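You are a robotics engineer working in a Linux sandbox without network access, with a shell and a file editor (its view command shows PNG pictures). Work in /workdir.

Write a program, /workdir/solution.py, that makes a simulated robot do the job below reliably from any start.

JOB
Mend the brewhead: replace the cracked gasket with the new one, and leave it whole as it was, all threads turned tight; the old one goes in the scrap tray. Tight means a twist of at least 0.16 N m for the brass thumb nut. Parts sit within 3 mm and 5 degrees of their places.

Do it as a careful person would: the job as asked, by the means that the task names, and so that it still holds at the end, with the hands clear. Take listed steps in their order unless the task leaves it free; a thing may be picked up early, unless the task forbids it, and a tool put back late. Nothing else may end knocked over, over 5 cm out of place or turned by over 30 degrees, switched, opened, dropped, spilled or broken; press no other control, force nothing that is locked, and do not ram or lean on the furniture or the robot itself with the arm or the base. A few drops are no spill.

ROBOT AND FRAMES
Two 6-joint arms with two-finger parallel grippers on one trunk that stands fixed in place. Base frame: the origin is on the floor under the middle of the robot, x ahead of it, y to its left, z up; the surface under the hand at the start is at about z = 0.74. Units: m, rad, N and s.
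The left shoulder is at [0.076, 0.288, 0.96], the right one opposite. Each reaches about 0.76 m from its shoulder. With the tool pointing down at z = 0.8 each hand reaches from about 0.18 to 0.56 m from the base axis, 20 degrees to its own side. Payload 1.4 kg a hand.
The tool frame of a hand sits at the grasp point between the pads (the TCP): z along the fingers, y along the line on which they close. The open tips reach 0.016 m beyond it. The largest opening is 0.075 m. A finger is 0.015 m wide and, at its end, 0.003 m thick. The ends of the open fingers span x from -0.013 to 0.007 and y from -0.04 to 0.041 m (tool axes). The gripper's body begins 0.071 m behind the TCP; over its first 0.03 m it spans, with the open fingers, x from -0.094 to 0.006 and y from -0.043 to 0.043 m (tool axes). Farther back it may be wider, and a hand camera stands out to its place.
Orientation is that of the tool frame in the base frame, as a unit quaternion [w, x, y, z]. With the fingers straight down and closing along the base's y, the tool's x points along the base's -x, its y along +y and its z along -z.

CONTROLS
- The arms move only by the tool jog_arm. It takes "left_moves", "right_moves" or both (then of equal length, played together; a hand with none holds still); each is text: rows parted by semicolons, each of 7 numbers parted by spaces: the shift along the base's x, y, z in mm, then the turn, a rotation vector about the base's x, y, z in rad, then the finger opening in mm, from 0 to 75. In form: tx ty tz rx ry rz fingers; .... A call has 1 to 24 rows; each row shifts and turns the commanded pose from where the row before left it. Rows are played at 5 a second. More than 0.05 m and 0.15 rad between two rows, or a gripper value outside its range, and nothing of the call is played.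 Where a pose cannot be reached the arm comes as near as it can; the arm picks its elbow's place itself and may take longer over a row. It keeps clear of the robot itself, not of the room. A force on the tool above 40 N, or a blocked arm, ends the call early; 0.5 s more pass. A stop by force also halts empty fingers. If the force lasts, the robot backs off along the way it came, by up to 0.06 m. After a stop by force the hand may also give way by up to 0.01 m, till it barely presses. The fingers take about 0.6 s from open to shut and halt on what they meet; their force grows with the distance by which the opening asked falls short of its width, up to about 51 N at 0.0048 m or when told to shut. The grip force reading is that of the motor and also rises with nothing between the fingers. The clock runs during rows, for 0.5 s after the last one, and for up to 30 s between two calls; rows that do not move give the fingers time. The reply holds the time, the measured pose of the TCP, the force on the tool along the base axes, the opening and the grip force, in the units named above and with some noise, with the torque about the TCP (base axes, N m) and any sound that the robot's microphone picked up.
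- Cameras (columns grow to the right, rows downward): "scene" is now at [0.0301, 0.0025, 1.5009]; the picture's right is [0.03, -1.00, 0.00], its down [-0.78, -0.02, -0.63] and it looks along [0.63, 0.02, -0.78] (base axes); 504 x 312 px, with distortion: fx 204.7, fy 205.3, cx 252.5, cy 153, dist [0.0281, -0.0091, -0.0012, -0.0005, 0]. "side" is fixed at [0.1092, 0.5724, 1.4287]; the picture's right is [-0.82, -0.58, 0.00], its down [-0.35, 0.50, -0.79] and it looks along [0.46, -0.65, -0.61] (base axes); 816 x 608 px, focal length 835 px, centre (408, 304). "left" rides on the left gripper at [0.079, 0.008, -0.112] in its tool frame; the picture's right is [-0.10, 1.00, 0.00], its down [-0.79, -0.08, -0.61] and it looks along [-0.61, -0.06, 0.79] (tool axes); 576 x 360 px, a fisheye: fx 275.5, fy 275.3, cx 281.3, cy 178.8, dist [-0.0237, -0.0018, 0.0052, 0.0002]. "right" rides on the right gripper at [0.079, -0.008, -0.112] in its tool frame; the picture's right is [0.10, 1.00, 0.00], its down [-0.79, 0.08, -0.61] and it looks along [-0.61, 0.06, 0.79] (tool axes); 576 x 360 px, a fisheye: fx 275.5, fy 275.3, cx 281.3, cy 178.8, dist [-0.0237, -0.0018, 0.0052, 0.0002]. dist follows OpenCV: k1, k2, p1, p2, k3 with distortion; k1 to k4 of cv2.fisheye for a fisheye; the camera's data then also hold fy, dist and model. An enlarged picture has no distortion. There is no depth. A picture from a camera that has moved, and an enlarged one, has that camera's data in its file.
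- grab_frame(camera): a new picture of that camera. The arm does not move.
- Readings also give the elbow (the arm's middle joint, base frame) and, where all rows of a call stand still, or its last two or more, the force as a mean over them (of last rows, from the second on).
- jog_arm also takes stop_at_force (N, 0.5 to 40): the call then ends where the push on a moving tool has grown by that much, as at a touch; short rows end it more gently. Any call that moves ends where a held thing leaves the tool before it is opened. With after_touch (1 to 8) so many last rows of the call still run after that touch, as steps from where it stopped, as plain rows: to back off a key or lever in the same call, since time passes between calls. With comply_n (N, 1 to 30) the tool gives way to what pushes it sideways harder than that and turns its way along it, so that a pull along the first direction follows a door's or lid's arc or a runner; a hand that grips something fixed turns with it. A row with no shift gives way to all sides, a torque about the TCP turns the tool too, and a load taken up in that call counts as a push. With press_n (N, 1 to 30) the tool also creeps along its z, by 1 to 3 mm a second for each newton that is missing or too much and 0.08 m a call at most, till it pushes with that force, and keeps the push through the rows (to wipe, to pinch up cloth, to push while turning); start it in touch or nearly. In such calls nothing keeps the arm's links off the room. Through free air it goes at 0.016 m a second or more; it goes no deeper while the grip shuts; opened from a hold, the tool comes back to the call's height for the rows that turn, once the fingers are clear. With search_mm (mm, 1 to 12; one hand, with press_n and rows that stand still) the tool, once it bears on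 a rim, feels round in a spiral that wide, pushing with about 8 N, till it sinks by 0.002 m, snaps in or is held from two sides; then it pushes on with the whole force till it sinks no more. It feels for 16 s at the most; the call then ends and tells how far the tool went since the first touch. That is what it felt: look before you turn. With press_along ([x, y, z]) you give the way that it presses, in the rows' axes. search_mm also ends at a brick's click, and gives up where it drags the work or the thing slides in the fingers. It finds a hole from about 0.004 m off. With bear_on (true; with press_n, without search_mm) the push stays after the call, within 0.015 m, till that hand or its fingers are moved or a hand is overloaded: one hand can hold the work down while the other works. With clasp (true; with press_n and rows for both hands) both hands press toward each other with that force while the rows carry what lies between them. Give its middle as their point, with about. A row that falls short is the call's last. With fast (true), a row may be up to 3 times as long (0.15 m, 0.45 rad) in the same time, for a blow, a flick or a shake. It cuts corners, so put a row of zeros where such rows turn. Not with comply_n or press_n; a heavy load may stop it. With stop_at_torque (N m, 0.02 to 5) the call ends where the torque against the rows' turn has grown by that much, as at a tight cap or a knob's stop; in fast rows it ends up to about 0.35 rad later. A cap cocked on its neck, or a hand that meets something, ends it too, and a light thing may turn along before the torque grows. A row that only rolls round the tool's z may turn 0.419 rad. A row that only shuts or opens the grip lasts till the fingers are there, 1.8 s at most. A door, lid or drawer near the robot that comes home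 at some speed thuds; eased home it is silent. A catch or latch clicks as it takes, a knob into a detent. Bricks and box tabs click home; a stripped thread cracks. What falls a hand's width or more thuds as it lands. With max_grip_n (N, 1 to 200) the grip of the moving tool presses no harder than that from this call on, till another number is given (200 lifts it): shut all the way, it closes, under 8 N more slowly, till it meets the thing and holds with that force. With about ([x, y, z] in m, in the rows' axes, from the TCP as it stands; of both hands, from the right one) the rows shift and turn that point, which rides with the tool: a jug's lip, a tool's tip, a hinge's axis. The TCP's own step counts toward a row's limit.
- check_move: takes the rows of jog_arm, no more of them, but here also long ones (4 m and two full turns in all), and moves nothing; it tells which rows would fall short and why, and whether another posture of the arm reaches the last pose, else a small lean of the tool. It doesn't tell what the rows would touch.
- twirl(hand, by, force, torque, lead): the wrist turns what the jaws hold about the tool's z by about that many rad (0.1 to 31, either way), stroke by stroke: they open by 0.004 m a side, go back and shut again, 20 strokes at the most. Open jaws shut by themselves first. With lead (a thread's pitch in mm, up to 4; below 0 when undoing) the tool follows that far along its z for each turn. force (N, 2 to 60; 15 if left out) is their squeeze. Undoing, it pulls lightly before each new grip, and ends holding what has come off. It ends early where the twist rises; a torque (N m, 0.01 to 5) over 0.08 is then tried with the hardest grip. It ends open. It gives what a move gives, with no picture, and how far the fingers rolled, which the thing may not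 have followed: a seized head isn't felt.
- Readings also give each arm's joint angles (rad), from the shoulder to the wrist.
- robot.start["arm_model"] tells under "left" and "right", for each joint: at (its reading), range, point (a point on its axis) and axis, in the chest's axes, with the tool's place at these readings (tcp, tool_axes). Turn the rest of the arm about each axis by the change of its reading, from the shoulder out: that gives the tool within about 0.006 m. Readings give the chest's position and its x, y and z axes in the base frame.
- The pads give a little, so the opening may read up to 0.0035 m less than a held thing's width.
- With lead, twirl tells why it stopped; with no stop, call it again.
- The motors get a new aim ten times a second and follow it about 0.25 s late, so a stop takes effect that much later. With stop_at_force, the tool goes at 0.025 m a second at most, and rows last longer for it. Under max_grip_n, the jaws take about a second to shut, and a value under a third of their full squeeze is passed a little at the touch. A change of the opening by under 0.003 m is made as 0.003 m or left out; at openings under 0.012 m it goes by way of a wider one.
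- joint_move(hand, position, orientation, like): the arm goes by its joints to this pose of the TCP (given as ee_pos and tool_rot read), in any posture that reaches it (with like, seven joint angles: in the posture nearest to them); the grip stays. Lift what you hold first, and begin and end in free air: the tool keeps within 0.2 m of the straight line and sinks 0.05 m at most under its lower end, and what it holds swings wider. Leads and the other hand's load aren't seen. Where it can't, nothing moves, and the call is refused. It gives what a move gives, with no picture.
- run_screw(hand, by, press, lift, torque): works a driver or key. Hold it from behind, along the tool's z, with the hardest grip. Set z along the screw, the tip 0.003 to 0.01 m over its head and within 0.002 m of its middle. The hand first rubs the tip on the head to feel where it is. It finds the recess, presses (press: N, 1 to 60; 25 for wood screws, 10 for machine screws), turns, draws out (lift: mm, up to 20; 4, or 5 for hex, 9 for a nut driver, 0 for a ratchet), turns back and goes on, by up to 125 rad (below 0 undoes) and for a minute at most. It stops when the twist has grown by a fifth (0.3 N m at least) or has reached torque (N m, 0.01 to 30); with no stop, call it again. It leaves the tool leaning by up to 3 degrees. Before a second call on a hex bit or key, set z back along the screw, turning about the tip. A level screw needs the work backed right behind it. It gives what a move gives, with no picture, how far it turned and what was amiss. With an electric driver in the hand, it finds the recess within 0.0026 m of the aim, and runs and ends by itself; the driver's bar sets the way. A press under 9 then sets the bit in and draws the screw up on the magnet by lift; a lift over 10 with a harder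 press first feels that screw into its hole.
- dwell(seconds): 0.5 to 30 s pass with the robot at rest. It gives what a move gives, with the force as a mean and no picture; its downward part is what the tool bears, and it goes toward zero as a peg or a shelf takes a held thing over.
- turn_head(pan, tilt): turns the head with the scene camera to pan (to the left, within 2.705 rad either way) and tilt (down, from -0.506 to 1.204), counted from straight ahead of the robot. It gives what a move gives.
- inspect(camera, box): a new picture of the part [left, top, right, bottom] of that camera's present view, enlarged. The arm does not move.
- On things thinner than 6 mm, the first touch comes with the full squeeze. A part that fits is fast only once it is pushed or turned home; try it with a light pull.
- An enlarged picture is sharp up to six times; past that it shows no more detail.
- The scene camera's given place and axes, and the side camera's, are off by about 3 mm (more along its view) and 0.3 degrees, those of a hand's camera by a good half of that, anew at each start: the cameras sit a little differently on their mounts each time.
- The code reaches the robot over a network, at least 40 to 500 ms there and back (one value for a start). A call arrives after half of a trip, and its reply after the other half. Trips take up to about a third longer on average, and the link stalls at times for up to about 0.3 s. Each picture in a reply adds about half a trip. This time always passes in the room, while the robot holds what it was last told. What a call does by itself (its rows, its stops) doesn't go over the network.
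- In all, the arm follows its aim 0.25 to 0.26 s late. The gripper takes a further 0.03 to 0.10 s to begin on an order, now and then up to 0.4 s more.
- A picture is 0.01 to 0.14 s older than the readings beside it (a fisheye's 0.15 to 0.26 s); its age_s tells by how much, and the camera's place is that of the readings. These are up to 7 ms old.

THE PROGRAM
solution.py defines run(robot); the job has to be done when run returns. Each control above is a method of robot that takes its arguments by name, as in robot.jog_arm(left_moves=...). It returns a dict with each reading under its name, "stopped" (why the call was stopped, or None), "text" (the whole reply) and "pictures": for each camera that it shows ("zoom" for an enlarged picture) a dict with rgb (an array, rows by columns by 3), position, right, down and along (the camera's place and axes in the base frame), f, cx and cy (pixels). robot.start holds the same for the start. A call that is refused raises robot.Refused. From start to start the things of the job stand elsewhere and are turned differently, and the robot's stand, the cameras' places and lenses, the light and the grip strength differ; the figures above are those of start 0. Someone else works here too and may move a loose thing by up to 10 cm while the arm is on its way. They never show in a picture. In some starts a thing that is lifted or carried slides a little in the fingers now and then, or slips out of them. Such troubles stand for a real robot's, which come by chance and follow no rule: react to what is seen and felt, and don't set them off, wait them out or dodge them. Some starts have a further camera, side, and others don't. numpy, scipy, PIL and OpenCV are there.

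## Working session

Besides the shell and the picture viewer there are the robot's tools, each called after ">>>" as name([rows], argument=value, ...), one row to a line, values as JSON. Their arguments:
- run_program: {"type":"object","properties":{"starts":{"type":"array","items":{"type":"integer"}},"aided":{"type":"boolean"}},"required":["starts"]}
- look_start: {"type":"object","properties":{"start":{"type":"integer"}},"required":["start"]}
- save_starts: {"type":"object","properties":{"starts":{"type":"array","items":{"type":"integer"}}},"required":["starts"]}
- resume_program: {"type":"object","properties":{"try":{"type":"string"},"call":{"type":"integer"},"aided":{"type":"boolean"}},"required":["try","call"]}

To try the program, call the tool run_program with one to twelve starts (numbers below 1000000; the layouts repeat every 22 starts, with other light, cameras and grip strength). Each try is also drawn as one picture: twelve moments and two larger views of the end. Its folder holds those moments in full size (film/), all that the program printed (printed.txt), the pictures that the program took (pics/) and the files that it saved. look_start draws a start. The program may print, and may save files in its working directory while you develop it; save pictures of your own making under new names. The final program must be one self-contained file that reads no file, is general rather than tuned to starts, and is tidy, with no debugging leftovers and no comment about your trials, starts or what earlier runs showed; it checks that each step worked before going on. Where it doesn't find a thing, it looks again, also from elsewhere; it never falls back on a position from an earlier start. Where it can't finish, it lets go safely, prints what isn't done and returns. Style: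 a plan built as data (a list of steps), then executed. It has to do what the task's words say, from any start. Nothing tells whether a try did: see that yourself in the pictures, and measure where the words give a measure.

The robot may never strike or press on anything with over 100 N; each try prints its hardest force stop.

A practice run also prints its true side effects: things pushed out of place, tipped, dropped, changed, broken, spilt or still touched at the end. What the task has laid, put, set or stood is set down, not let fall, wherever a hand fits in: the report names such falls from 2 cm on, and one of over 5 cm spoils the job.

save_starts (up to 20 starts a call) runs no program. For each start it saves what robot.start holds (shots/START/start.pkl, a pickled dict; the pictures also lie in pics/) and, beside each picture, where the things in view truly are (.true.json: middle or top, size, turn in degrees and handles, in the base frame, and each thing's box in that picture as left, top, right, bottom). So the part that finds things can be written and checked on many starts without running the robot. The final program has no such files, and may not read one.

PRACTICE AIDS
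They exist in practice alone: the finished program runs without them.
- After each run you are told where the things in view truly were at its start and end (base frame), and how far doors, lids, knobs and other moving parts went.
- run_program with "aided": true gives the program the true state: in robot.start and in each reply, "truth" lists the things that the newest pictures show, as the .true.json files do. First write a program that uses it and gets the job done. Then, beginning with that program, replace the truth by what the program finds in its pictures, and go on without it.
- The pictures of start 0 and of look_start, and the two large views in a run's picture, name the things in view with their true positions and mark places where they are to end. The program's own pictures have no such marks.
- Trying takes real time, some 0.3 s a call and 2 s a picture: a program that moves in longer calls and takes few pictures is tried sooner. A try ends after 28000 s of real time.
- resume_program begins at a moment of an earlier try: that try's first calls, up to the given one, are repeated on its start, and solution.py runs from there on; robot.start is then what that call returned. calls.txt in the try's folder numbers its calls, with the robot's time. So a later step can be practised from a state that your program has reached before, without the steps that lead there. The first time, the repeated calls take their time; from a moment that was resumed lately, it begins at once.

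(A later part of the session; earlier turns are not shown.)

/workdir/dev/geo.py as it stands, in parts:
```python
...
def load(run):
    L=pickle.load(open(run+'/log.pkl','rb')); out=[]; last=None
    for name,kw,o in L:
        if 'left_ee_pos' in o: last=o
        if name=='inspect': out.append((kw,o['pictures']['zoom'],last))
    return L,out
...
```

```bash
mkdir -p /workdir/dev/src && cd /workdir/dev/src && cat > 10_geometry.py <<'EOF'
"""Mend the brewhead: take it apart, swap the gasket, and build it up again.

Lengths are in mm and angles in rad; poses are 4 x 4 matrices in the base frame.
Things are found by fitting their outlines to enlarged pictures. The brewhead also
serves as a landmark, from which each arm learns how far its readings are off.
"""
import math
from dataclasses import dataclass

import cv2
import numpy as np
from numpy.linalg import inv, norm
from scipy.spatial import ConvexHull
from scipy.spatial.transform import Rotation

DEG = math.pi / 180
UP = np.array([0.0, 0.0, 1.0])


class Stuck(Exception):
    """A step cannot be finished."""


class Slipped(Exception):
    """The held part has left the fingers, or sits too badly in them."""


# ---------------------------------------------------------------- geometry

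def frame(turn=np.eye(3), at=(0, 0, 0)):
    pose = np.eye(4)
    pose[:3, :3], pose[:3, 3] = turn, at
    return pose


def rotation(vector):
    return cv2.Rodrigues(np.array(vector, float))[0]


def shift(x, y, z):
    return frame(at=(x, y, z))


def level(at, yaw=0.0):
    return frame(rotation(UP * yaw), at)


def apply(pose, points):
    return np.asarray(points, float) @ pose[:3, :3].T + pose[:3, 3]


def offset(pose, origin):
    """The shift and rotation vector that lead from origin to pose."""
    turn = Rotation.from_matrix(pose[:3, :3] @ origin[:3, :3].T).as_rotvec()
    return np.r_[pose[:3, 3] - origin[:3, 3], turn]


def nudged(pose, step):
    return frame(rotation(step[3:]) @ pose[:3, :3], pose[:3, 3] + step[:3])


def yaw_of(pose):
    return math.atan2(pose[1, 0], pose[0, 0])


def tilt_of(pose):
    return math.acos(np.clip(pose[2, 2], -1, 1))


def wrap(angle, period=2 * math.pi):
    return (angle + period / 2) % period - period / 2


def circle(radius, count=24, centre=(0, 0)):
    angles = np.arange(count) * 2 * math.pi / count
    return radius * np.c_[np.cos(angles), np.sin(angles)] + centre


def rectangle(half_x, half_y, centre=(0, 0)):
    return np.array([(1, 1), (-1, 1), (-1, -1), (1, -1)]) * (half_x, half_y) + centre


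def prism(outline, low, high):
    return np.array([(x, y, z) for x, y in outline for z in (low, high)], float)


def faces(points):
    """The planes that bound the convex hull of the points."""
    return np.unique(ConvexHull(points).equations.round(6), axis=0)


def blocked(eye, points, solids):
    """Which of the points one of the convex solids hides from the eye."""
    hidden = np.zeros(len(points), bool)
    for planes in solids:
        slope = (points - eye) @ planes[:, :3].T + 1e-9
        cut = -(planes[:, :3] @ eye + planes[:, 3] + 0.25) / slope
        enters = np.maximum(np.where(slope < 0, cut, 0).max(1), 0)
        hidden |= enters < np.minimum(np.where(slope > 0, cut, 1).min(1), 1)
    return hidden


EOF
cat > 20_shapes.py <<'EOF'
# ---------------------------------------------------------------- shapes

class Shape:
    """A thing as a camera sees it: points along its edges, and solids that hide them.

    The origin is the middle of its foot, and z is its axis.
    """

    def __init__(self):
        self.samples = np.zeros((0, 7))  # point, tangent, shows only as a silhouette
        self.drums = []
        self.solids = []
        self.corners = np.zeros((0, 3))

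    def edge(self, outline, z, counts=(1,), rounded=False):
        rows = []
        for i, (a, b) in enumerate(zip(outline, np.roll(outline, -1, 0))):
            count = counts[i % len(counts)]
            for t in (np.arange(count) + 1) / (count + 1):
                rows.append([*(a + (b - a) * t), z, *((b - a) / norm(b - a)), 0, rounded])
        self.samples = np.r_[self.samples, rows]

    def rim(self, radius, z, count=48, centre=(0, 0), rounded=False):
        self.edge(circle(radius / math.cos(math.pi / count), count, centre), z, rounded=rounded)

    def block(self, outline, low, high):
        points = prism(outline, low, high)
        self.solids.append(faces(points))
        self.corners = np.r_[self.corners, points]

    def drum(self, radius, low, high, count, centre=(0, 0), bore=0):
        heights = low + (high - low) * (np.arange(count) + 1) / (count + 1)
        self.drums.append((np.array(centre, float), radius, heights))
        outer, inner = circle(radius, 24, centre), circle(bore * 1.04, 24, centre)
        if not bore:
            return self.block(outer, low, high)
        for i in range(0, 24, 2):
            self.block([outer[i - 2], outer[i - 1], outer[i], inner[i], inner[i - 2]], low, high)

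    def seen_from(self, eye):
        """The edge points that show from there, and their tangents."""
        rows = [self.samples]
        for centre, radius, heights in self.drums:
            away = eye[:2] - centre
            spread = math.acos(min(1.0, radius / norm(away)))
            for side in (1, -1):
                angle = math.atan2(away[1], away[0]) + side * spread
                x, y = centre + radius * np.array([math.cos(angle), math.sin(angle)])
                rows.append(np.reshape([(x, y, z, 0, 0, side, 0) for z in heights], (-1, 7)))
        rows = np.concatenate(rows)
        rays = rows[:, :3] - eye
        beyond = rows[:, :3] + 5 * rows[:, 6:] * rays / norm(rays, axis=1, keepdims=True)
        rows = rows[~blocked(eye, beyond, self.solids)]
        return rows[:, :3], rows[:, 3:6]

    def distance(self, points):
        """About how far the nearest of the points is from the shape."""
        return min((points @ planes[:, :3].T + planes[:, 3]).max(1).min() for planes in self.solids)


STUD_Y, STUD_TOP = 46.0, 90.4
GASKET_Z, SCREEN_Z, CLAMP_Z, NUT_Z = 50.0, 56.0, 66.0, 75.3


def body_shape():
    shape = Shape()
    shape.edge(rectangle(49.8, 84.8), 6.8, (20, 34), rounded=True)
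    shape.edge(rectangle(49.7, 84.7), 0.5, (20, 34))
    shape.block(rectangle(49.7, 84.7), 0, 6.8)
    shape.edge(rectangle(7.1, 25.1, (-41.6, 0)), 8.3, (7, 22))
    for screw in rectangle(38, 73):
        shape.rim(4.75, 8.3, 10, screw)
    shape.rim(33, 8.2, 40)
    shape.drum(33, 8, 40, 8)
    half = np.array([(35.8, 14.2), (12.9, 59.8), (-12.9, 59.8), (-35.8, 14.2)])
    flange = np.r_[half, -half]
    shape.edge(flange, 40.3, (16, 7))
    shape.edge(flange, 49.5, (16, 7), rounded=True)
    shape.block(flange, 40.3, 49.5)
    for y in (STUD_Y, -STUD_Y):
        shape.drum(3.85, 52, STUD_TOP - 1.5, 14, (0, y))
        shape.rim(2.96, STUD_TOP, 16, (0, y))
    return shape


def nut_shape():
    shape = Shape()
    shape.rim(8, 0, 24)
    shape.drum(8, 0, 5.2, 2)
    shape.rim(13.8, 5.2)
    shape.rim(13.6, 17)
    shape.drum(13.8, 5.2, 17, 7, bore=5)
    return shape


def clamp_shape():
    shape = Shape()
    for z in (0.2, 8.8):
        shape.rim(27.8, z, 64)
    shape.drum(27.8, 0, 9, 3, bore=19.5)
    for side in (1, -1):
        shape.block(np.r_[circle(12, 24, (0, side * STUD_Y)), [(16, side * 22), (-16, side * 22)]], -0.3, 9.3)
    return shape


def screen_shape():
    shape = Shape()
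    shape.drum(16, 0, 6, 0)
    shape.rim(25.9, 6)
    shape.rim(25.9, 10)
    shape.drum(25.9, 6, 10, 2)
    shape.drum(17.9, 10, 22, 5)
    shape.rim(17.8, 22)
    return shape


def gasket_shape():
    shape = Shape()
    for z in (0, 12):
        shape.rim(25.7, z, 60)
        shape.rim(18, z, 40)
    shape.drum(25.8, 0, 12, 5, bore=18)
    return shape


def tray_shape():
    shape = Shape()
    shape.edge(rectangle(50, 60), 25, (9,), rounded=True)
    shape.edge(rectangle(50, 60), 0, (9,))
    shape.block(rectangle(50, 60), 0, 4)
    for side in (1, -1):
        shape.block(rectangle(2, 60, (side * 48, 0)), 0, 25)
        shape.block(rectangle(50, 2, (0, side * 58)), 0, 25)
    return shape


BODY, NUT, CLAMP = body_shape(), nut_shape(), clamp_shape()
SCREEN, GASKET, TRAY = screen_shape(), gasket_shape(), tray_shape()

PAD = np.array([-1.0, 0.0, 9.5])  # middle of the finger blades, in the tool frame
TIP_DROP = 8.0  # how far the tips of a leaning hand reach below it


def finger_corners(opening, side, margin=0.0):
    near, far = -margin, margin
    corners = [(x, y, 16 + far) for x in (6 + far, -6 + near) for y in (near, 3 + far)]
    corners += [(x, y, -72) for x in (5 + far, -78) for y in (near, 32 + far)]
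    return np.array([(x, side * (opening / 2 + y), z) for x, y, z in corners])


def hand_shape(opening):
    """The gripper, a little enlarged, as it stands in its own camera's view."""
    shape = Shape()
    shape.solids = [faces(finger_corners(opening, side, 1.0)) for side in (1, -1)]
    shape.block(rectangle(52, 70, (-42, 0)), -150, -64)
    return shape


EOF
cat > 30_pictures.py <<'EOF'
# ---------------------------------------------------------------- pictures

def camera_pose(picture):
    axes = np.c_[picture["right"], picture["down"], picture["along"]]
    return frame(Rotation.from_matrix(axes).as_matrix(), np.array(picture["position"]) * 1000)


def box_around(lens, points, margin=6):
    """The box in a camera's plain picture that holds these points (camera frame)."""
    sideways = np.maximum(norm(points[:, :2], axis=1), 1e-6)
    angle = np.minimum(np.arctan2(sideways, points[:, 2]), 1.3)
    fisheye = lens.get("model") == "fisheye"
    radius = angle * (1 + lens["dist"][0] * angle ** 2) if fisheye else np.tan(angle)
    pixels = lens["f"] * points[:, :2] * (radius / sideways)[:, None] + (lens["cx"], lens["cy"])
    size = np.array(lens["rgb"].shape[1::-1])
    low = np.clip(pixels.min(0) - margin, 0, size - 30)
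    high = np.clip(pixels.max(0) + margin, low + 30, size)
    return [int(value) for value in (*low, *high)]


@dataclass
class Match:
    pose: np.ndarray
    score: float = 0.0  # the share of the outline that the picture confirms
    spread: np.ndarray = None  # covariance of the pose, in the thing's own axes


class View:
    """An enlarged picture, with the camera's pose and the things that may hide others."""

    CHANNELS = np.array([[0.33, 0.4, 0.7], [0.34, 0.4, -0.7], [0.33, -0.8, 0.0]], np.float32)

    def __init__(self, picture, camera, depth, screens):
        self.camera, self.screens = camera, screens
        rgb = np.asarray(picture["rgb"], np.float32)
        scale = 0.5 if picture["f"] / depth > 6 else 1.0
        self.rgb = cv2.resize(rgb, None, fx=scale, fy=scale, interpolation=cv2.INTER_AREA)
        self.f = picture["f"] * scale
        self.centre = np.array([picture["cx"], picture["cy"]]) * scale - 0.5
        self.size = np.array(self.rgb.shape[1::-1])
        self.per_mm = self.f / depth
        self.image = cv2.GaussianBlur(self.rgb, (0, 0), 0.8) @ self.CHANNELS
        self.ridges = None

    def pixels(self, points):
        local = apply(inv(self.camera), points)
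        return self.f * local[:, :2] / np.maximum(local[:, 2:], 1.0) + self.centre

    def on_plane(self, pixel, height):
        ray = self.camera[:3, :3] @ [*((pixel - self.centre) / self.f), 1]
        return self.camera[:3, 3] + ray * (height - self.camera[2, 3]) / ray[2]

    def visible(self, points):
        pixels = self.pixels(points)
        shown = ((pixels > 3) & (pixels < self.size - 4)).all(1)
        for shape, pose in self.screens:
            back = inv(pose)
            shown &= ~blocked(apply(back, self.camera[:3, 3]), apply(back, points), shape.solids)
        return shown

    def outline(self, shape, pose):
        points, tangents = shape.seen_from(apply(inv(pose), self.camera[:3, 3]))
        shown = self.visible(apply(pose, points))
        return points[shown], tangents[shown]

    def trace(self, pose, points, tangents):
        """Where the edge points fall in the picture, and the edges' normals there."""
        pixels = self.pixels(apply(pose, points))
        along = self.pixels(apply(pose, points + 0.1 * tangents)) - pixels
        along /= norm(along, axis=1, keepdims=True) + 1e-12
        return pixels, along[:, ::-1] * (1, -1)

    def nearest_edges(self, pixels, normals, reach):
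        """How far along each normal the picture has an edge, and how clear that edge is."""
        steps = np.arange(-reach - 2, reach + 3)
        profile = 0
        for aside in (-1.5, 0, 1.5):
            starts = pixels + aside * normals[:, ::-1] * (1, -1)
            grid = (starts[:, None] + steps[:, None] * normals[:, None]).astype(np.float32)
            profile += cv2.remap(self.image, grid, None, cv2.INTER_LINEAR, borderMode=cv2.BORDER_REPLICATE)
        slope = norm(profile[:, 2:] - profile[:, :-2], axis=2) / 6
        before, here, after, steps = slope[:, :-2], slope[:, 1:-1], slope[:, 2:], steps[2:-2]
        peaks = np.where((here >= before) & (here > after), np.minimum(here, 15), 0)
        best = np.arange(len(pixels)), (peaks * np.exp(-2 * (steps / reach) ** 2)).argmax(1)
        bend = np.minimum(before[best] - 2 * here[best] + after[best], -1e-6)
        fine = np.clip(0.5 * (before[best] - after[best]) / bend, -0.5, 0.5)
        return steps[best[1]] + fine, np.clip((peaks[best] - 2) / 8, 0, 1)

    def refine(self, shape, pose, guess, doubt):
        """Pull the outline onto the picture's edges; doubt tells how far off the guess may be."""
        prior = np.diag(1 / np.square(doubt))
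        close = max(1.0, 0.33 * self.per_mm)
        for turn, reach in enumerate((12, 9, 7, 5, 4, 3, 3)):
            if turn % 3 == 0:
                points, tangents = self.outline(shape, pose)
                if len(points) < 20:
                    return Match(pose)
            pixels, normals = self.trace(pose, points, tangents)
            misses, clarity = self.nearest_edges(pixels, normals, reach)
            seen = inv(self.camera) @ pose
            local = apply(seen, points)
            pull = np.c_[normals, -(normals * local[:, :2]).sum(1) / local[:, 2]]
            pull = pull * self.f / local[:, 2:] @ seen[:3, :3]
            slopes = np.c_[pull, np.cross(points, pull)]
            back, step = offset(inv(pose) @ guess, np.eye(4)), np.zeros(6)
            for _ in range(4):
                weights = clarity / (1 + (5 * (misses - slopes @ step) / reach) ** 2) / close ** 2 / 2
                weighted = slopes.T * weights
                spread = inv(weighted @ slopes + prior)
                step = spread @ (weighted @ misses + prior @ back)
            pose = pose @ nudged(np.eye(4), step)
        agree = (abs(misses - slopes @ step) < close) * np.minimum(3 * clarity, 1)
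        return Match(pose, float(agree.mean()), spread)

    def likely_shifts(self, shape, pose, span):
        """Shifts of the outline, by up to span pixels, that lay it on edges of the same direction."""
        if self.ridges is None:
            dx, dy = cv2.Sobel(self.image, -1, 1, 0) / 8, cv2.Sobel(self.image, -1, 0, 1) / 8
            xx, xy, yy = (dx * dx).sum(2), (dx * dy).sum(2), (dy * dy).sum(2)
            self.ridges = []
            for c, s in circle(1, 16)[:8]:
                power = c * c * xx + 2 * c * s * xy + s * s * yy
                ridge = np.clip((np.sqrt(abs(power)) - 2) / 8, 0, 1) * (power > 0.87 * (xx + yy))
                ridge = cv2.dilate(ridge.astype(np.float32), np.ones((5, 5)))
                ridge = cv2.GaussianBlur(ridge, (0, 0), 2)[::3, ::3]
                self.ridges.append(ridge - 0.6 * cv2.blur(ridge, (11, 11)))
        pixels, normals = self.trace(pose, *self.outline(shape, pose))
        sectors = np.round(np.arctan2(normals[:, 1], normals[:, 0]) * 8 / math.pi).astype(int) % 8
        half = int(span / 3) + 1
        padded = np.pad(self.ridges, ((0, 0), (half, half), (half, half)))
        votes = np.zeros((2 * half + 1, 2 * half + 1), np.float32)
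        for (u, v), sector in zip(np.round(pixels / 3).astype(int), sectors):
            votes += padded[sector, v:v + 2 * half + 1, u:u + 2 * half + 1] / len(pixels)
        peaks = np.argwhere((votes == cv2.dilate(votes, np.ones((5, 5)))) & (votes > 0))
        return [(votes[v, u], 3.0 * np.array([u - half, v - half])) for v, u in peaks]

    def find(self, shape, guesses, doubt, span, tries=3):
        """The best fit of the shape within about span mm of one of the guessed poses."""
        starts = []
        for guess in guesses:
            middle = apply(guess, shape.corners.mean(0))
            pixel, depth = self.pixels([middle])[0], apply(inv(self.camera), middle)[2]
            scatter = guess[:3, :3] @ np.diag(np.square(doubt[:3])) @ guess[:3, :3].T
            slopes = (self.pixels(middle + np.eye(3)) - pixel).T
            gain = scatter @ slopes.T @ inv(slopes @ scatter @ slopes.T + np.eye(2))
            for votes, moved in self.likely_shifts(shape, guess, span * self.f / depth):
                starts.append((votes, shift(*(gain @ moved)) @ guess, guess))
        starts = [(0, guesses[0], guesses[0])] + sorted(starts, key=lambda start: -start[0])[:tries]
        return max((self.refine(shape, pose, guess, doubt) for _, pose, guess in starts), key=lambda m: m.score)


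EOF
cat > 40_arm.py <<'EOF'
# ---------------------------------------------------------------- arms

OPEN = 75.0
STRAIGHT_DOWN = np.diag([-1.0, 1.0, -1.0])


def hand_pose(point, heading, lean):
    """The tool with its pads at the point, and its fingers leaning out along the heading."""
    turn = rotation(UP * heading) @ rotation((0, -lean, 0)) @ STRAIGHT_DOWN
    return frame(turn, np.asarray(point) - turn @ PAD)


class Arm:
    """One arm. Its poses are true ones: it learns from sightings how its readings err."""

    # Likely sizes of the errors: the joints' zeros, the stand's pose and the camera mount's turn.
    STEADY = np.r_[np.array([1, 1, 1, 5, 3, 3]) * DEG, 15, 10, 8, np.full(6, 0.3 * DEG)]
    WANDERING = np.r_[2.5, 2.5, 1.2, np.full(3, 0.25 * DEG)]
    PLAY = np.r_[0.35, 0.5, 0.35, np.full(3, 0.08 * DEG)]
    POSTURE_SCALE = np.array([0.6, 0.6, 0.35, 0.8, 0.8, 2.0])

    def __init__(self, robot, side):
        self.robot, self.side, self.reply = robot, side, robot.start
        model = robot.start["arm_model"][side]
        chest = frame(np.array(robot.start["chest axes"]).T, np.array(robot.start["chest position"]) * 1000)
        self.stand, shoulder, _, elbow, wrist, knuckle, roll = apply(chest, np.array(model["point"]) * 1000)
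        tool = chest @ frame(np.array(model["tool_axes"]).T, np.array(model["tcp"]) * 1000)
        self.knuckle = np.r_[apply(inv(tool), roll)[:2], apply(inv(tool), knuckle)[2]]
        self.shoulder = norm((shoulder - self.stand)[:2]), shoulder[2]
        self.links = norm(elbow - shoulder), norm(wrist - elbow), norm(apply(tool, self.knuckle) - wrist)
        self.lens = robot.start["pictures"][side]
        self.note(robot.start)
        self.mount = self.told_mount = inv(self.reading) @ camera_pose(self.lens)
        self.aim, self.opening = self.reading, OPEN
        self.sightings, self.weights = [], None
        self.interrupted = False

    # Kinematics

    def posture(self, pose):
        """Joint angles for a tool pose, and how each of the steady errors moves the tool there."""
        upper, fore, short = self.links
        tip, along = pose[:3, 3], pose[:3, 2]
        knuckle = apply(pose, self.knuckle)
        bearing = self.bearing(knuckle)
        out, across, _ = rotation(UP * bearing).T
        pitch = math.atan2(along @ out, along[2]) % (2 * math.pi)
        link = out * math.sin(pitch) + UP * math.cos(pitch)
        wrist, hinge = knuckle - short * link, np.cross(link, across)
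        shoulder = np.r_[self.stand[:2], self.shoulder[1]] + self.shoulder[0] * out
        span = wrist - shoulder
        bend = math.acos(np.clip((span @ span - upper ** 2 - fore ** 2) / (2 * upper * fore), -1, 1))
        lift = math.atan2(span @ out, span[2]) - math.atan2(fore * math.sin(bend), upper + fore * math.cos(bend))
        elbow = shoulder + upper * (out * math.sin(lift) + UP * math.cos(lift))
        roll = math.atan2(pose[:3, 1] @ hinge, -pose[:3, 0] @ hinge)
        angles = np.array([bearing, lift, bend, pitch - lift - bend, math.asin(along @ across), roll])
        axes = np.array([UP, across, across, across, hinge, along])
        levers = tip - np.array([self.stand, shoulder, elbow, wrist, knuckle, knuckle])
        return angles, np.c_[np.c_[np.cross(axes, levers), axes].T, np.eye(6), np.r_[np.zeros((3, 3)), pose[:3, :3]]]

    def bearing(self, point):
        return math.atan2(point[1] - self.stand[1], point[0] - self.stand[0])

    def slack(self, pose):
        """How far the nearest joint is from its limit, or the elbow from being straight."""
        _, _, bend, pitch, side, roll = self.posture(self.as_read(pose))[0]
        return min(bend - 0.3, 2.6 - bend, 1.75 - pitch, pitch + 1.25, 1.5 - abs(side), 2.05 - abs(roll))

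    # The error of the readings

    def kinship(self, one, other):
        """Covariance of the errors in two postures."""
        near = math.exp(-0.5 * norm((one[0] - other[0]) / self.POSTURE_SCALE) ** 2)
        return (one[1] * self.STEADY ** 2) @ other[1].T + near * np.diag(self.WANDERING ** 2)

    def learn(self, pose, spread):
        """Take note that the tool truly stands at this pose."""
        noise = spread + np.diag(self.PLAY ** 2)
        self.sightings.append((self.posture(self.reading), offset(pose, self.reading), noise))
        if len(self.sightings) > 50:
            angles = np.array([posture[0] for posture, _, _ in self.sightings]) / self.POSTURE_SCALE
            gaps = [norm(angles[i + 1:] - angles[i], axis=1).min() for i in range(len(angles) - 5)]
            del self.sightings[int(np.argmin(gaps))]
        postures, errors, noises = zip(*self.sightings)
        table = np.block([[self.kinship(a, b) + n * (a is b) for b in postures] for a, n in zip(postures, noises)])
        self.weights = np.linalg.solve(table, np.concatenate(errors)).reshape(-1, 6)

    def error(self, reading):
        if not self.sightings:
            return np.zeros(6)
        here = self.posture(reading)
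        return sum(self.kinship(here, seen[0]) @ weight for seen, weight in zip(self.sightings, self.weights))

    def as_read(self, pose):
        reading = pose
        for _ in range(3):
            reading = nudged(pose, -self.error(reading))
        return reading

    @property
    def pose(self):
        return nudged(self.reading, self.error(self.reading))

    # Readings and pictures

    def note(self, reply):
        self.reply = reply
        w, x, y, z = reply[self.side + "_tool_rot"]
        turn = Rotation.from_quat([x, y, z, w]).as_matrix()
        self.reading = frame(turn, np.array(reply[self.side + "_ee_pos"]) * 1000)
        self.width = reply[self.side + "_width"] * 1000

    def look(self, points, screens=()):
        """An enlarged picture of these points from the hand's camera."""
        local = apply(inv(self.pose @ self.mount), points)
        picture = self.robot.inspect(camera=self.side, box=box_around(self.lens, local))["pictures"]["zoom"]
        self.reading = camera_pose(picture) @ inv(self.told_mount)
        pose = self.pose
        return View(picture, pose @ self.mount, local[:, 2].mean(), [(hand_shape(self.width), pose), *screens])

    def find_own_fingertips(self):
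        """Place the camera on the hand by where it sees the tips; these must stand before a bare surface."""
        tips = np.array([(5.0, side * (self.width / 2 + 1.65), 15.2) for side in (1, -1)])
        view = self.look(apply(self.pose, np.r_[tips + 8, tips - 8]))
        grey, reach = view.image[..., 0], int(6 * view.per_mm)
        crossing, sides = np.zeros((3, 3)), np.zeros(3)
        for tip, (u, v) in zip(tips, view.pixels(apply(self.pose, tips)).astype(int) - reach):
            patch = grey[max(v, 0):v + 2 * reach, max(u, 0):u + 2 * reach]
            dark, bright = np.percentile(patch, 3), np.median(patch[:reach // 3])
            rows, columns = np.nonzero(patch < (dark + bright) / 2)
            if dark > 0.7 * bright or rows.min() == 0:
                return False
            end = rows < rows.min() + view.per_mm
            pixel = np.array([max(u, 0) + columns[end].mean(), max(v, 0) + rows.min() - 0.5])
            ray = self.mount[:3, :3] @ [*((pixel - view.centre) / view.f), 1]
            across = np.eye(3) - np.outer(ray, ray) / (ray @ ray)
            crossing, sides = crossing + across, sides + across @ tip
        place = np.linalg.solve(crossing, sides)
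        if norm(place - self.told_mount[:3, 3]) > 7:
            return False
        self.mount = frame(self.mount[:3, :3], place)
        return True

    # Moving

    def send(self, aims, rest=0, pace=25.0, **options):
        """Lead the commanded pose through the aims, by at most pace mm a row, and rest for some rows."""
        path = [self.aim]
        for aim in aims:
            start = path[-1]
            step = offset(aim, start)
            count = max(1, math.ceil(norm(step[:3]) / pace), math.ceil(norm(step[3:]) / 0.145))
            path += [nudged(start, step * (i + 1) / count) for i in range(count)]
        path += [path[-1]] * rest
        rows = [" ".join(f"{value:.5f}" for value in (*offset(b, a), self.opening)) for a, b in zip(path, path[1:])]
        for first in range(0, len(rows), 24):
            self.note(self.robot.jog_arm(**{self.side + "_moves": "; ".join(rows[first:first + 24])}, **options))
            if self.reply["stopped"]:
                self.aim = self.reading
                return False
        self.aim = path[-1]
        return True

    def move(self, *poses, **options):
        return self.send([self.as_read(pose) for pose in poses], **options)

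    def push(self, step, **options):
        """Shift the commanded pose, or shift and turn it."""
        return self.send([nudged(self.aim, np.r_[step, np.zeros(6 - len(step))])], **options)

    def fingers(self, opening, force=None):
        self.opening = float(np.clip(opening, 0, OPEN))
        self.send([], rest=2, **({"max_grip_n": force} if force else {}))

    @property
    def lag(self):
        """How far the tool stands above its commanded pose: it grows as the tool bears on something."""
        return self.reading[2, 3] - self.aim[2, 3]

    def trim(self, goal, within=0.5, rounds=7):
        """Take out what the soft joints leave of the way to the goal, sideways and in turn."""
        for _ in range(rounds):
            miss = offset(goal, self.pose)
            if norm(miss[:2]) < within and norm(miss[3:]) < 0.6 * DEG and abs(miss[2]) < 4:
                break
            self.push(miss * (0.8, 0.9, 0.4 * (abs(miss[2]) > 3), 0.5, 0.5, 0.6))

    def sink(self, goal, bear=7.0, steer=True):
        """Go straight down to the goal in short steps. False if something bears the tool before."""
        for _ in range(40):
            miss = offset(goal, self.pose)
            if miss[2] > -0.5:
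                return True
            if self.lag > bear:
                return False
            down = max(0.7 * miss[2] - 0.3, -6.0)
            self.push(np.r_[0.6 * steer * np.clip(miss[:2], -2, 2), down])
        return False


EOF
cat > ../hooks.py <<'EOF'
# ---------------------------------------------------------------- development hooks
import pickle as _pk, os as _os, sys as _sys, time as _time
np.set_printoptions(suppress=True, precision=2, linewidth=200)
class _Dev:
    n = 0; t = 0; truth = {}; k = 0; cpu = 0
def note(*a):
    a = [round(float(x), 2) if isinstance(x, (float, np.floating)) else x for x in a]
    print('[%d %.0fs]' % (_Dev.n, _Dev.t), *a, file=open('notes.txt', 'a'))
def d6(e): return np.r_[e[:3], e[3:] / DEG].round(1)
def desc(p): return '%s yaw %.1f tilt %.1f' % (p[:3, 3].round(1), yaw_of(p) / DEG, tilt_of(p) / DEG)
def truth(word):
    return ' '.join('%s y%s t%s' % ([round(c * 1000) for c in t['centre']], t['yaw'], t['tilt']) for t in _Dev.truth if word in t['name'] and 'centre' in t)
class Spy:
    def __init__(s, r): s.r = r; s.start = r.start; s.Refused = r.Refused
    def __getstate__(s): return {}
    def __setstate__(s, d): pass
    def __getattr__(s, name):
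        if name.startswith('__') or name == 'r': raise AttributeError(name)
        def call(**kw):
            out = getattr(s.r, name)(**kw); _Dev.n += 1
            _Dev.t = out.get('time_s', _Dev.t); _Dev.truth = out.get('truth', _Dev.truth)
            _pk.dump((_Dev.n, name, kw, {k: v for k, v in out.items() if k != 'pictures'}), open('calls.pkl', 'ab'))
            odd = [l for l in out['text'].split('\n') if not l.startswith(('time_s', 'left_', 'right_', 'chest', 'head pan', 'left joints', 'right joints', 'taken')) and 'times; it has' not in l]
            if odd or out['stopped']: note('   REPLY', name, odd, out['stopped'] if not odd else '')
            return out
        return call
def overlay(view, shape, pose):
    im = np.ascontiguousarray(np.clip(view.rgb, 0, 255).astype(np.uint8))
    z = 2 if im.shape[1] < 300 else 1
    im = cv2.resize(im, None, fx=z, fy=z, interpolation=cv2.INTER_CUBIC)
    pts, tg = view.outline(shape, pose)
    if len(pts):
        px, nr = view.trace(pose, pts, tg); off, w = view.nearest_edges(px, nr, 3)
        for p, o, ww in zip(px, off, w):
            cv2.circle(im, tuple(int(v) for v in np.round(((p + .5) * z - .5) * 16)), 14, (0, 255, 0) if abs(o) < max(1, .33 * view.per_mm) and ww > .1 else (255, 0, 255), -1, cv2.LINE_AA, 4)
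    return im
def shape_name(shape):
    return next((k for k, v in globals().items() if v is shape), 'x')
_find = View.find
def _spy_find(self, shape, guesses, doubt, span, tries=3):
    t = _time.process_time()
    m = _find(self, shape, guesses, doubt, span, tries)
    if getattr(_Dev, 'off', False): return m
    _Dev.k += 1; name = 'f%04d_%03d_%s' % (_Dev.n, _Dev.k, shape_name(shape))
    cv2.imwrite(name + '.jpg', overlay(self, shape, m.pose)[..., ::-1])
    _pk.dump(dict(rgb=np.round(self.rgb).astype(np.uint8), f=self.f, centre=self.centre, per_mm=self.per_mm, camera=self.camera, shape=shape_name(shape), guesses=guesses, doubt=doubt, span=span, tries=tries, pose=m.pose, score=m.score, truth=_Dev.truth,
                  screens=[(shape_name(s) if shape_name(s) != 'x' else s.solids, p) for s, p in self.screens]), open(name + '.pkl', 'wb'))
    note('   find', name, 'score %.2f' % m.score, 'moved', d6(offset(m.pose, guesses[0])), 'sd', None if m.spread is None else np.sqrt(np.diag(m.spread))[:3], '%.1fs' % (_time.process_time() - t))
    return m
View.find = _spy_find


EOF
cat > ../exp1.py <<'EOF'
def run(robot):
    robot = Spy(robot)
    A, B = Arm(robot, 'left'), Arm(robot, 'right')
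    B.move(hand_pose((280, -330, 960), 0, 0))
    A.move(hand_pose((330, 380, 900), 0, 0), rest=2)
    note('tips', A.find_own_fingertips(), A.mount[:3, 3])
    H = shift(550, 130, 740)
    nuts = [H @ shift(0, y, NUT_Z) for y in (46, -46)]
    def screens(): return [(GASKET, H @ shift(0, 0, 50)), (SCREEN, H @ shift(0, 0, 56)), (CLAMP, H @ shift(0, 0, 66))] + [(NUT, n) for n in nuts]
    def sight():
        first = len(A.sightings) < 2
        v = A.look(apply(H, BODY.corners * 1.1), screens())
        m = v.find(BODY, [H], np.r_[[15] * 3, [4 * DEG] * 3] if first else np.r_[[3] * 3, [.5 * DEG] * 3], 30 if first else 8)
        if m.score > 0.5:
            p = H @ inv(m.pose) @ A.pose
            A.learn(p, np.zeros((6, 6)))
    for p, h in (((490, 150, 880), -19), ((520, 180, 870), -60), ((520, 100, 870), 25)):
        A.move(hand_pose(p, h * DEG, 22 * DEG), rest=2); sight()
    def seenut(i):
        v = A.look(apply(nuts[i], NUT.corners * 1.8 - [0, 0, 5]), screens()[:3])
        m = v.find(NUT, [nuts[i]], np.r_[3, 3, 3, .02, .02, .001], 6)
        return m.pose
    for i in (1,):
        c = nuts[i][:3, 3] + [0, 0, 11.5]; mid = A.bearing(c); lean = 25 * DEG
        h0, h1 = mid - 50 * DEG, mid + 50 * DEG
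        A.fingers(46)
        for h in (h1, mid, h0):
            A.move(hand_pose(c + [0, 0, 25], h, lean), rest=2); sight()
        A.trim(hand_pose(c + [0, 0, 25], h0, lean))
        note('sink', A.sink(hand_pose(c, h0, lean)), d6(offset(A.pose, hand_pose(c, h0, lean)))); sight(); seenut(i)
        for k in range(14):
            A.fingers(0, 40 if k == 0 else 20)
            note('closed', A.width, A.reply['left_grip_force'], d6(offset(A.pose, hand_pose(c, h0, lean))))
            hs = np.linspace(h0, h1, 14)[1:]
            if k == 0:
                seenut(i)
                for h in np.linspace(h0, h1, 27)[1:]:
                    A.move(hand_pose(c, h, lean))
                    note('  turn %.0f' % ((h - h0) / DEG), d6(offset(A.reading, A.aim)), A.reply['left_force'], A.reply['left_ft_torque'], truth('nut'))
            else:
                A.move(*[hand_pose(c, h, lean) for h in hs])
            note('stroke', k, d6(offset(A.pose, hand_pose(c, h1, lean))), A.reply['left_force'], A.reply['left_ft_torque'], truth('nut'))
            z0 = A.pose[2, 3]
            A.push((0, 0, 10), rest=1); rise = A.pose[2, 3] - z0
            note('pull', rise, A.reply['left_force'], truth('nut'))
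            if rise > 3: break
            A.push((0, 0, -10))
            A.fingers(46)
            n = seenut(i); nuts[i][2, 3] = n[2, 3]; c = nuts[i][:3, 3] + [0, 0, 11.5]
            A.move(*[hand_pose(c, h, lean) for h in np.linspace(h1, h0, 14)[1:]])
        A.push((0, 0, 25), rest=2, pace=5); note('lifted', A.pose[2, 3] - z0, truth('nut'))
        nuts[i][2, 3] += A.pose[2, 3] - z0
        sight(); seenut(i)
EOF
cd /workdir; cat dev/src/[1-4]*.py dev/hooks.py dev/exp1.py > solution.py; python3 - <<'EOF'
import pickle, types, solution as S, numpy as np
L=pickle.load(open('runs/003_start1/log.pkl','rb'))
r=types.SimpleNamespace(start=L[0][2])
for side in ('left','right'):
    A=S.Arm(r,side); print(A.links,A.knuckle,A.shoulder)
    for name,kw,o in L[::12]:
        if 'left_ee_pos' in o:
            A.note(o); print(A.posture(A.reading)[0], o[side+'_joint angles'])
EOF
```

```text
(np.float64(263.98708361891954), np.float64(252.2793296074333), np.float64(74.01270544154904)) [ -43.99   -0.06 -166.29] (np.float64(19.961213984925852), np.float64(960.2))
[-0.24  0.17  1.34  1.62 -0.   -0.24] [0.237, 0.169, 0.0, 1.581, 1.382, 1.567, 0.236]
[ 0.    0.2   1.68  1.26 -0.    0.  ] [-0.003, 0.202, 0.0, 1.916, 1.019, 1.571, -0.003]
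[-0.49  0.5   1.94 -0.07  0.35 -0.35] [0.49, 0.503, 0.0, 2.185, -0.318, 1.925, 0.349]
[-0.44  0.97  0.58  1.5   0.33 -1.29] [0.436, 0.963, 0.0, 0.822, 1.255, 1.901, 1.293]
[-0.22  0.97  0.6   1.44 -0.33  1.14] [0.223, 0.967, 0.0, 0.838, 1.197, 1.246, -1.143]
(np.float64(263.96263160239323), np.float64(252.27025213023592), np.float64(73.99890941698106)) [ -43.98    0.04 -166.27] (np.float64(19.944925761907477), np.float64(960.2))
[ 0.76  0.28  1.2   1.65 -0.01  0.76] [0.763, 0.284, 0.0, 1.442, 1.415, 1.574, 0.759]
[-0.11 -0.03  1.65  1.52 -0.01 -0.11] [-0.11, -0.031, 0.0, 1.887, 1.278, 1.583, -0.112]
[-0.11 -0.03  1.65  1.52 -0.01 -0.11] [-0.11, -0.031, 0.0, 1.887, 1.278, 1.583, -0.112]
[-0.11 -0.03  1.65  1.52 -0.01 -0.11] [-0.11, -0.031, 0.0, 1.887, 1.278, 1.583, -0.112]
[-0.11 -0.03  1.65  1.52 -0.01 -0.11] [-0.11, -0.031, 0.0, 1.887, 1.278, 1.583, -0.112]
```

>>> run_program(starts=[1], aided=true)

```text
start 1: the program ran to its end; ended at 222 s after 154 calls; force stops 0; side effects: none; picture: runs/005_start1/film.png
truly, at the start (base frame, m): new gasket middle [0.498, -0.03, 0.746], turned -80.0 degrees; shower screen middle [0.55, 0.13, 0.807], turned -90.0 degrees; black clamp plate middle [0.55, 0.13, 0.81], turned -90.0 degrees; brass thumb nut middle [0.55, 0.176, 0.824], turned -90.0 degrees; brass thumb nut middle [0.55, 0.084, 0.824], turned -90.0 degrees; cracked gasket middle [0.55, 0.13, 0.796], turned -90.0 degrees; scrap tray top [0.55, -0.19, 0.744], turned -90.0 degrees; scrap tray middle [0.55, -0.19, 0.752], turned -90.0 degrees
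truly, at the end (base frame, m): new gasket middle [0.498, -0.03, 0.746], turned -80.0 degrees; shower screen middle [0.55, 0.13, 0.807], turned -90.0 degrees; black clamp plate middle [0.55, 0.13, 0.81], turned -90.0 degrees; brass thumb nut middle [0.55, 0.176, 0.824], turned -90.0 degrees; brass thumb nut middle [0.55, 0.084, 0.829], turned -151.0 degrees; cracked gasket middle [0.55, 0.13, 0.796], turned -90.0 degrees; scrap tray top [0.55, -0.19, 0.744], turned -90.0 degrees; leaflet middle [0.767, 0.065, 0.873], turned -89.0 degrees; scrap tray middle [0.55, -0.19, 0.752], turned -90.0 degrees
```

```bash
cd /workdir/runs/005_start1; cut -c1-190 notes.txt | sed 's/\[550, 176, 824\] y-90.0 t0//; s/  */ /g'
```

```text
[3 5s] tips True [ 78.43 8.75 -111.97]
[5 9s] find f0005_001_BODY score 0.84 moved [12.7 -9.3 11.5 0.5 -4.6 -1.9] sd [0.14 0.1 0.2 ] 0.1s
[7 11s] find f0007_002_BODY score 0.88 moved [ 0.2 0.9 0.1 -0.2 -0. 0.1] sd [0.08 0.13 0.19] 0.1s
[9 15s] find f0009_003_BODY score 0.90 moved [ 0.6 -0.1 1.1 -0.1 -0.2 -0. ] sd [0.12 0.09 0.21] 0.1s
[12 18s] find f0012_004_BODY score 0.93 moved [-0.1 -0.8 0.4 -0. -0. 0. ] sd [0.08 0.08 0.17] 0.1s
[14 20s] find f0014_005_BODY score 0.95 moved [ 1.1 0.3 0.4 -0.1 0. 0.2] sd [0.08 0.06 0.16] 0.1s
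[16 23s] find f0016_006_BODY score 0.82 moved [-0.6 -0.7 -0.3 -0. 0.1 -0. ] sd [0.09 0.26 0.29] 0.1s
[25 31s] sink True [-0.5 0.1 0.2 -0.1 0. -0.1]
[26 31s] find f0026_007_BODY score 0.88 moved [-0.5 -0.7 -0.2 -0. -0.1 -0. ] sd [0.09 0.25 0.29] 0.1s
[27 31s] find f0027_008_NUT score 0.90 moved [-0.1 -0.4 -0.1 0.1 0. -0. ] sd [0.21 0.7 0.4 ] 0.0s
[28 33s] closed 26.0 37.5 [-0.4 0. -1.6 0.1 0.3 -0.2]
[29 33s] find f0029_009_NUT score 0.85 moved [-0.5 -0.7 0.2 0.2 0. 0. ] sd [0.34 1.02 0.57] 0.0s
[30 34s] turn 4 [ 0.1 1. -1.1 -0.2 0.2 -0.2] [8.8, -2.8, 1.2] [0.04, 0.09, -0.07] [550, 84, 824] y-90.0 t0
[31 35s] turn 8 [-1. -0.4 -1.7 -0. 0.2 -1.5] [5.2, -0.6, 1.4] [0.07, 0.13, -0.32] [550, 84, 824] y-89.0 t0
[32 36s] turn 12 [-0.5 1.4 -1.9 -0.1 0.1 -1.7] [-4.2, 2.1, 0.4] [0.07, 0.04, -0.32] [550, 84, 824] y-86.0 t0
[33 37s] turn 15 [-1. -0.1 -1.7 0.2 0.4 -1.9] [2.8, -1.2, 0.7] [-0.01, -0.21, -0.34] [550, 84, 824] y-82.0 t0
[34 37s] turn 19 [-1. 0.2 -1.8 0.1 0.3 -2. ] [2.2, 0.0, 1.9] [0.1, -0.2, -0.26] [550, 84, 824] y-78.0 t0
[35 38s] turn 23 [-1. 0.1 -1.5 0.1 0.4 -1.8] [2.3, -0.8, 1.2] [0.1, -0.23, -0.22] [550, 84, 824] y-74.0 t0
[36 39s] turn 27 [-1.9 -1. -1. 0.1 0.3 -1.4] [8.4, -3.0, -0.1] [-0.04, 0.08, -0.22] [550, 84, 824] y-70.0 t0
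[37 40s] turn 31 [-1.4 0.2 -1.7 -0. 0.5 -1.3] [-1.8, 0.6, -0.7] [0.06, -0.27, -0.11] [550, 84, 824] y-66.0 t0
[38 41s] turn 35 [-1.4 0.9 -1.8 -0.1 0.3 -0.6] [-6.2, 2.5, -2.1] [0.12, -0.07, 0.03] [550, 84, 824] y-62.0 t0
[39 42s] turn 38 [-1.9 -0.5 -1.2 0.1 0.5 -0.8] [4.0, -1.6, -0.3] [-0.01, -0.15, -0.1] [550, 84, 824] y-58.0 t0
[40 42s] turn 42 [-1.5 0.1 -1.3 -0. 0.3 -0.7] [4.2, -2.0, 0.2] [0.29, 0.18, -0.05] [550, 84, 824] y-54.0 t0
[41 43s] turn 46 [-1.2 0.5 -1.1 -0.1 0.4 -0.7] [4.1, -2.2, -0.4] [0.15, -0.16, -0.08] [550, 84, 824] y-50.0 t0
[42 44s] turn 50 [-1.3 0.6 -1.5 0. 0.4 -0.5] [4.2, -1.5, -0.2] [0.03, -0.19, -0.09] [550, 84, 824] y-46.0 t0
[43 45s] turn 54 [-1.7 -0.1 -1.2 -0.1 0.4 -0.8] [4.5, -2.7, -0.1] [0.16, 0.14, -0.08] [550, 84, 824] y-43.0 t0
[44 46s] turn 58 [-1.7 -0.1 -1.6 -0. 0.3 -0.7] [-1.6, 0.3, -0.7] [0.01, 0.07, -0.06] [550, 84, 824] y-39.0 t0
[45 46s] turn 62 [-2.2 -1.1 -1.1 -0. 0.6 -0.7] [3.3, -1.8, -1.0] [-0.03, -0.03, -0.11] [550, 84, 824] y-35.0 t0
[46 47s] turn 65 [-2.3 -0.7 -1.6 -0.2 0.4 -0.6] [-0.6, 1.7, -0.7] [0.11, 0.13, -0.07] [550, 84, 824] y-31.0 t0
[47 48s] turn 69 [-2. -0.1 -1.6 -0.3 0.3 -0.7] [-1.0, 0.1, -0.4] [0.14, 0.13, -0.11] [550, 84, 824] y-27.0 t0
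[48 49s] turn 73 [-2. -0.3 -1.5 -0.2 0.4 -0.9] [-0.9, 0.8, -1.3] [0.05, 0.02, -0.06] [550, 84, 824] y-24.0 t0
[49 50s] turn 77 [-1.8 -0.7 -1.4 -0.4 0.4 -0.8] [4.7, -3.2, 0.6] [0.0, 0.0, -0.12] [550, 84, 824] y-20.0 t0
[50 50s] turn 81 [-1.9 -0.3 -1.7 -0.4 0.2 -0.8] [-0.9, 0.3, -1.8] [0.24, 0.18, -0.07] [550, 84, 824] y-16.0 t0
[51 51s] turn 85 [-1.6 -0.1 -1.8 -0.4 0.7 -0.8] [-5.4, 2.3, -1.7] [0.02, -0.18, -0.12] [550, 84, 824] y-12.0 t0
[52 52s] turn 88 [-2.2 -1. -2. -0.4 0.5 -0.8] [-8.0, 4.1, -0.4] [-0.11, 0.07, -0.08] [550, 84, 824] y-8.0 t0
[53 53s] turn 92 [-1.8 -0.8 -2.1 -0.3 0.7 -0.2] [-7.8, 5.6, -1.7] [-0.27, -0.24, -0.1] [550, 84, 824] y-4.0 t0
[54 54s] turn 96 [-1.7 -0.3 -1.8 -0.5 0.6 -0.5] [-4.3, 3.1, -0.8] [-0.05, -0.03, -0.06] [550, 84, 824] y0.0 t0
[55 55s] turn 100 [-1.7 -0.7 -1.2 -0.7 0.5 -0.6] [4.2, -1.3, -1.7] [-0.02, -0.01, -0.07] [550, 84, 824] y4.0 t0
[55 55s] stroke 0 [-1.8 -0.8 -1.2 -0.8 0.5 -0.5] [4.2, -1.3, -1.7] [-0.02, -0.01, -0.07] [550, 84, 824] y4.0 t0
[56 56s] pull 0.1 [-6.8, 4.9, -5.7] [550, 84, 824] y4.0 t0
[59 58s] find f0059_010_NUT score 0.91 moved [-0.5 0. 0.7 -0. 0.3 0. ] sd [0.69 0.31 0.41] 0.0s
[61 64s] closed 26.8 15.8 [-0.3 0.1 0.1 0.1 -0. 0.1]
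[62 67s] stroke 1 [-1.1 0.7 -0.1 -0.6 0.3 -0.5] [-5.4, 4.2, -3.5] [0.07, -0.03, -0.06] [550, 84, 825] y101.0 t0
[63 68s] pull 1.18 [3.8, -1.4, -3.3] [550, 84, 825] y101.0 t0
[66 70s] find f0066_011_NUT score 0.88 moved [-0.3 -0.1 0.2 -0. 0.3 -0. ] sd [0.71 0.31 0.43] 0.0s
[68 76s] closed 27.2 17.2 [ 0.2 -0.4 2.6 -0.1 -0.2 0.2]
[69 79s] stroke 2 [ 0.2 0.5 3. -0.4 -0.1 -0.6] [4.2, -1.3, 0.5] [0.06, 0.05, -0.09] [550, 84, 825] y-161.0 t0
[70 80s] pull 0.23 [-2.9, 2.1, -5.1] [550, 84, 825] y-161.0 t0
[73 82s] find f0073_012_NUT score 0.87 moved [-0.2 0. 0. -0. 0.3 0. ] sd [0.71 0.32 0.44] 0.0s
[75 88s] closed 27.4 16.5 [-0.2 0.3 0.1 0. -0.3 0. ]
[76 91s] stroke 3 [-0.8 0.2 -0.2 -0.4 0.2 -0.6] [-5.1, 2.2, -1.2] [0.09, 0.01, -0.08] [550, 84, 825] y-62.0 t0
[77 92s] pull 0.92 [-5.1, 4.2, -5.7] [550, 84, 825] y-61.0 t0
[80 94s] find f0080_013_NUT score 0.85 moved [-0.2 -0. 0.4 -0. 0.3 -0. ] sd [0.69 0.31 0.42] 0.0s
[82 100s] closed 26.8 16.6 [-0.1 0.1 1.8 0.3 -0.2 -0.1]
[83 103s] stroke 4 [-0.9 -0.5 2.3 -0.3 -0. -0.5] [4.8, -2.2, -0.5] [0.02, 0.11, -0.07] [550, 84, 826] y39.0 t0
[84 105s] pull 0.46 [-0.8, 2.6, -2.4] [550, 84, 826] y40.0 t0
[87 107s] find f0087_014_NUT score 0.89 moved [-0.3 0.2 0.9 0. 0.4 0. ] sd [0.73 0.3 0.42] 0.0s
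[89 112s] closed 25.6 16.3 [-0. 0.1 0.2 -0.2 -0.2 0. ]
[90 116s] stroke 5 [ 0.5 1.6 0. -0.4 0.1 -0.2] [3.0, -1.4, -1.4] [0.07, -0.06, -0.1] [550, 84, 826] y139.0 t0
[91 117s] pull 0.52 [-5.2, 2.9, -6.5] [550, 84, 826] y139.0 t0
[94 119s] find f0094_015_NUT score 0.87 moved [-0.2 0.2 0.1 -0.1 0.3 -0. ] sd [0.71 0.32 0.43] 0.0s
[96 125s] closed 26.8 16.0 [-0. -0. -0.1 -0.1 -0.3 0.1]
[97 128s] stroke 6 [-0.9 -0.3 -0.6 -0.3 0.2 -0.5] [-8.0, 5.0, -1.1] [-0.11, -0.03, -0.06] [550, 84, 826] y-123.0 t0
[98 129s] pull 1.4 [-1.3, 1.2, -4.5] [550, 84, 826] y-123.0 t0
[101 131s] find f0101_016_NUT score 0.90 moved [ 0.1 0.3 0.4 -0. 0.3 0. ] sd [0.7 0.3 0.41] 0.0s
[103 137s] closed 27.2 15.8 [-0.1 0.1 1.4 0.2 -0.3 0.1]
[104 140s] stroke 7 [-0. 1.4 1.1 -0.3 -0. -0.3] [-7.7, 5.2, -1.8] [0.14, 0.05, -0.07] [550, 84, 827] y-24.0 t0
[105 141s] pull 0.87 [-3.7, 2.6, -5.2] [550, 84, 827] y-24.0 t0
[108 143s] find f0108_017_NUT score 0.81 moved [ 0.2 0.6 0.2 -0.1 0.3 -0. ] sd [0.74 0.33 0.45] 0.0s
[110 149s] closed 27.2 16.3 [-0.3 0.2 2.4 -0. 0. 0.1]
[111 152s] stroke 8 [-1.2 -0.1 2.2 -0.2 0.2 -0.5] [-6.8, 4.1, -0.5] [-0.11, -0.01, -0.11] [550, 84, 827] y76.0 t0
[112 153s] pull 1.12 [-5.7, 4.4, -5.5] [550, 84, 827] y76.0 t0
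[115 155s] find f0115_018_NUT score 0.85 moved [-0.2 0.2 0.2 -0.1 0.3 -0. ] sd [0.7 0.31 0.43] 0.0s
[117 161s] closed 26.4 15.7 [-0.5 0.1 -0.4 0.1 -0.2 0.2]
[118 164s] stroke 9 [-1.1 -0.1 -0.7 -0.6 0.3 -0.8] [-3.2, 2.0, -0.9] [0.08, 0.11, -0.07] [550, 84, 827] y176.0 t0
[119 166s] pull 0.9 [-1.6, 2.9, -6.2] [550, 84, 827] y176.0 t0
[122 168s] find f0122_019_NUT score 0.88 moved [-0.5 -0.2 0.8 0. 0.3 -0. ] sd [0.67 0.29 0.4 ] 0.0s
[124 174s] closed 25.8 16.4 [ 0. -0.1 1.3 -0.2 -0.2 0.2]
[125 177s] stroke 10 [-1.1 -0.1 1. -0.3 0.1 -0.6] [-7.5, 5.2, -2.3] [-0.03, -0.1, -0.08] [550, 84, 828] y-86.0 t0
[126 178s] pull 1.0 [-2.6, 3.1, -2.9] [550, 84, 828] y-86.0 t0
[129 180s] find f0129_020_NUT score 0.84 moved [-0.3 0.2 0.2 -0.1 0.3 0. ] sd [0.7 0.31 0.43] 0.0s
[131 186s] closed 26.8 16.1 [ 0.2 -0.3 2.3 0. -0.3 0.2]
[132 189s] stroke 11 [ 0. 0.5 3. -0.3 0.1 -0.4] [3.5, -2.1, 0.7] [-0.04, -0.05, -0.03] [550, 84, 828] y11.0 t0
[133 190s] pull 0.41 [-2.0, 2.3, -4.3] [550, 84, 828] y11.0 t0
[136 192s] find f0136_021_NUT score 0.89 moved [-0.2 0.3 0.3 -0.1 0.4 0. ] sd [0.69 0.3 0.43] 0.0s
[138 198s] closed 27.2 15.6 [ 0. -0.6 0.5 -0. -0.4 -0. ]
[139 202s] stroke 12 [-0.3 0.7 0.3 -0.5 -0.1 -0.8] [2.6, -0.4, -1.5] [0.13, 0.06, -0.08] [550, 84, 828] y109.0 t0
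[140 202s] pull 0.45 [-5.4, 3.4, -3.9] [550, 84, 828] y110.0 t0
[143 204s] find f0143_022_NUT score 0.88 moved [-0.3 -0.2 0.6 -0.1 0.4 0. ] sd [0.71 0.3 0.41] 0.0s
[145 210s] closed 27.4 16.6 [-0.7 0.5 1. -0.1 -0.2 0.1]
[146 213s] stroke 13 [-1.6 -0.6 0.5 -0.3 0.3 -0.6] [-8.0, 5.6, -0.9] [0.01, -0.01, -0.08] [550, 84, 829] y-151.0 t0
[147 214s] pull 1.03 [-4.2, 3.9, -5.9] [550, 84, 829] y-151.0 t0
[150 216s] find f0150_023_NUT score 0.89 moved [-0.2 0.4 0.2 -0.1 0.3 0. ] sd [0.68 0.3 0.41] 0.0s
[152 222s] lifted 23.14 [550, 84, 829] y-151.0 t0
[153 222s] find f0153_024_BODY score 0.66 moved [ 0.2 -0.2 0.1 -0. -0. -0.1] sd [0.09 0.28 0.38] 0.1s
[154 222s] find f0154_025_NUT score 0.15 moved [-3.9 0.8 -3.7 0.1 -0.2 -0. ] sd [0.78 1.63 1.12] 0.0s
```

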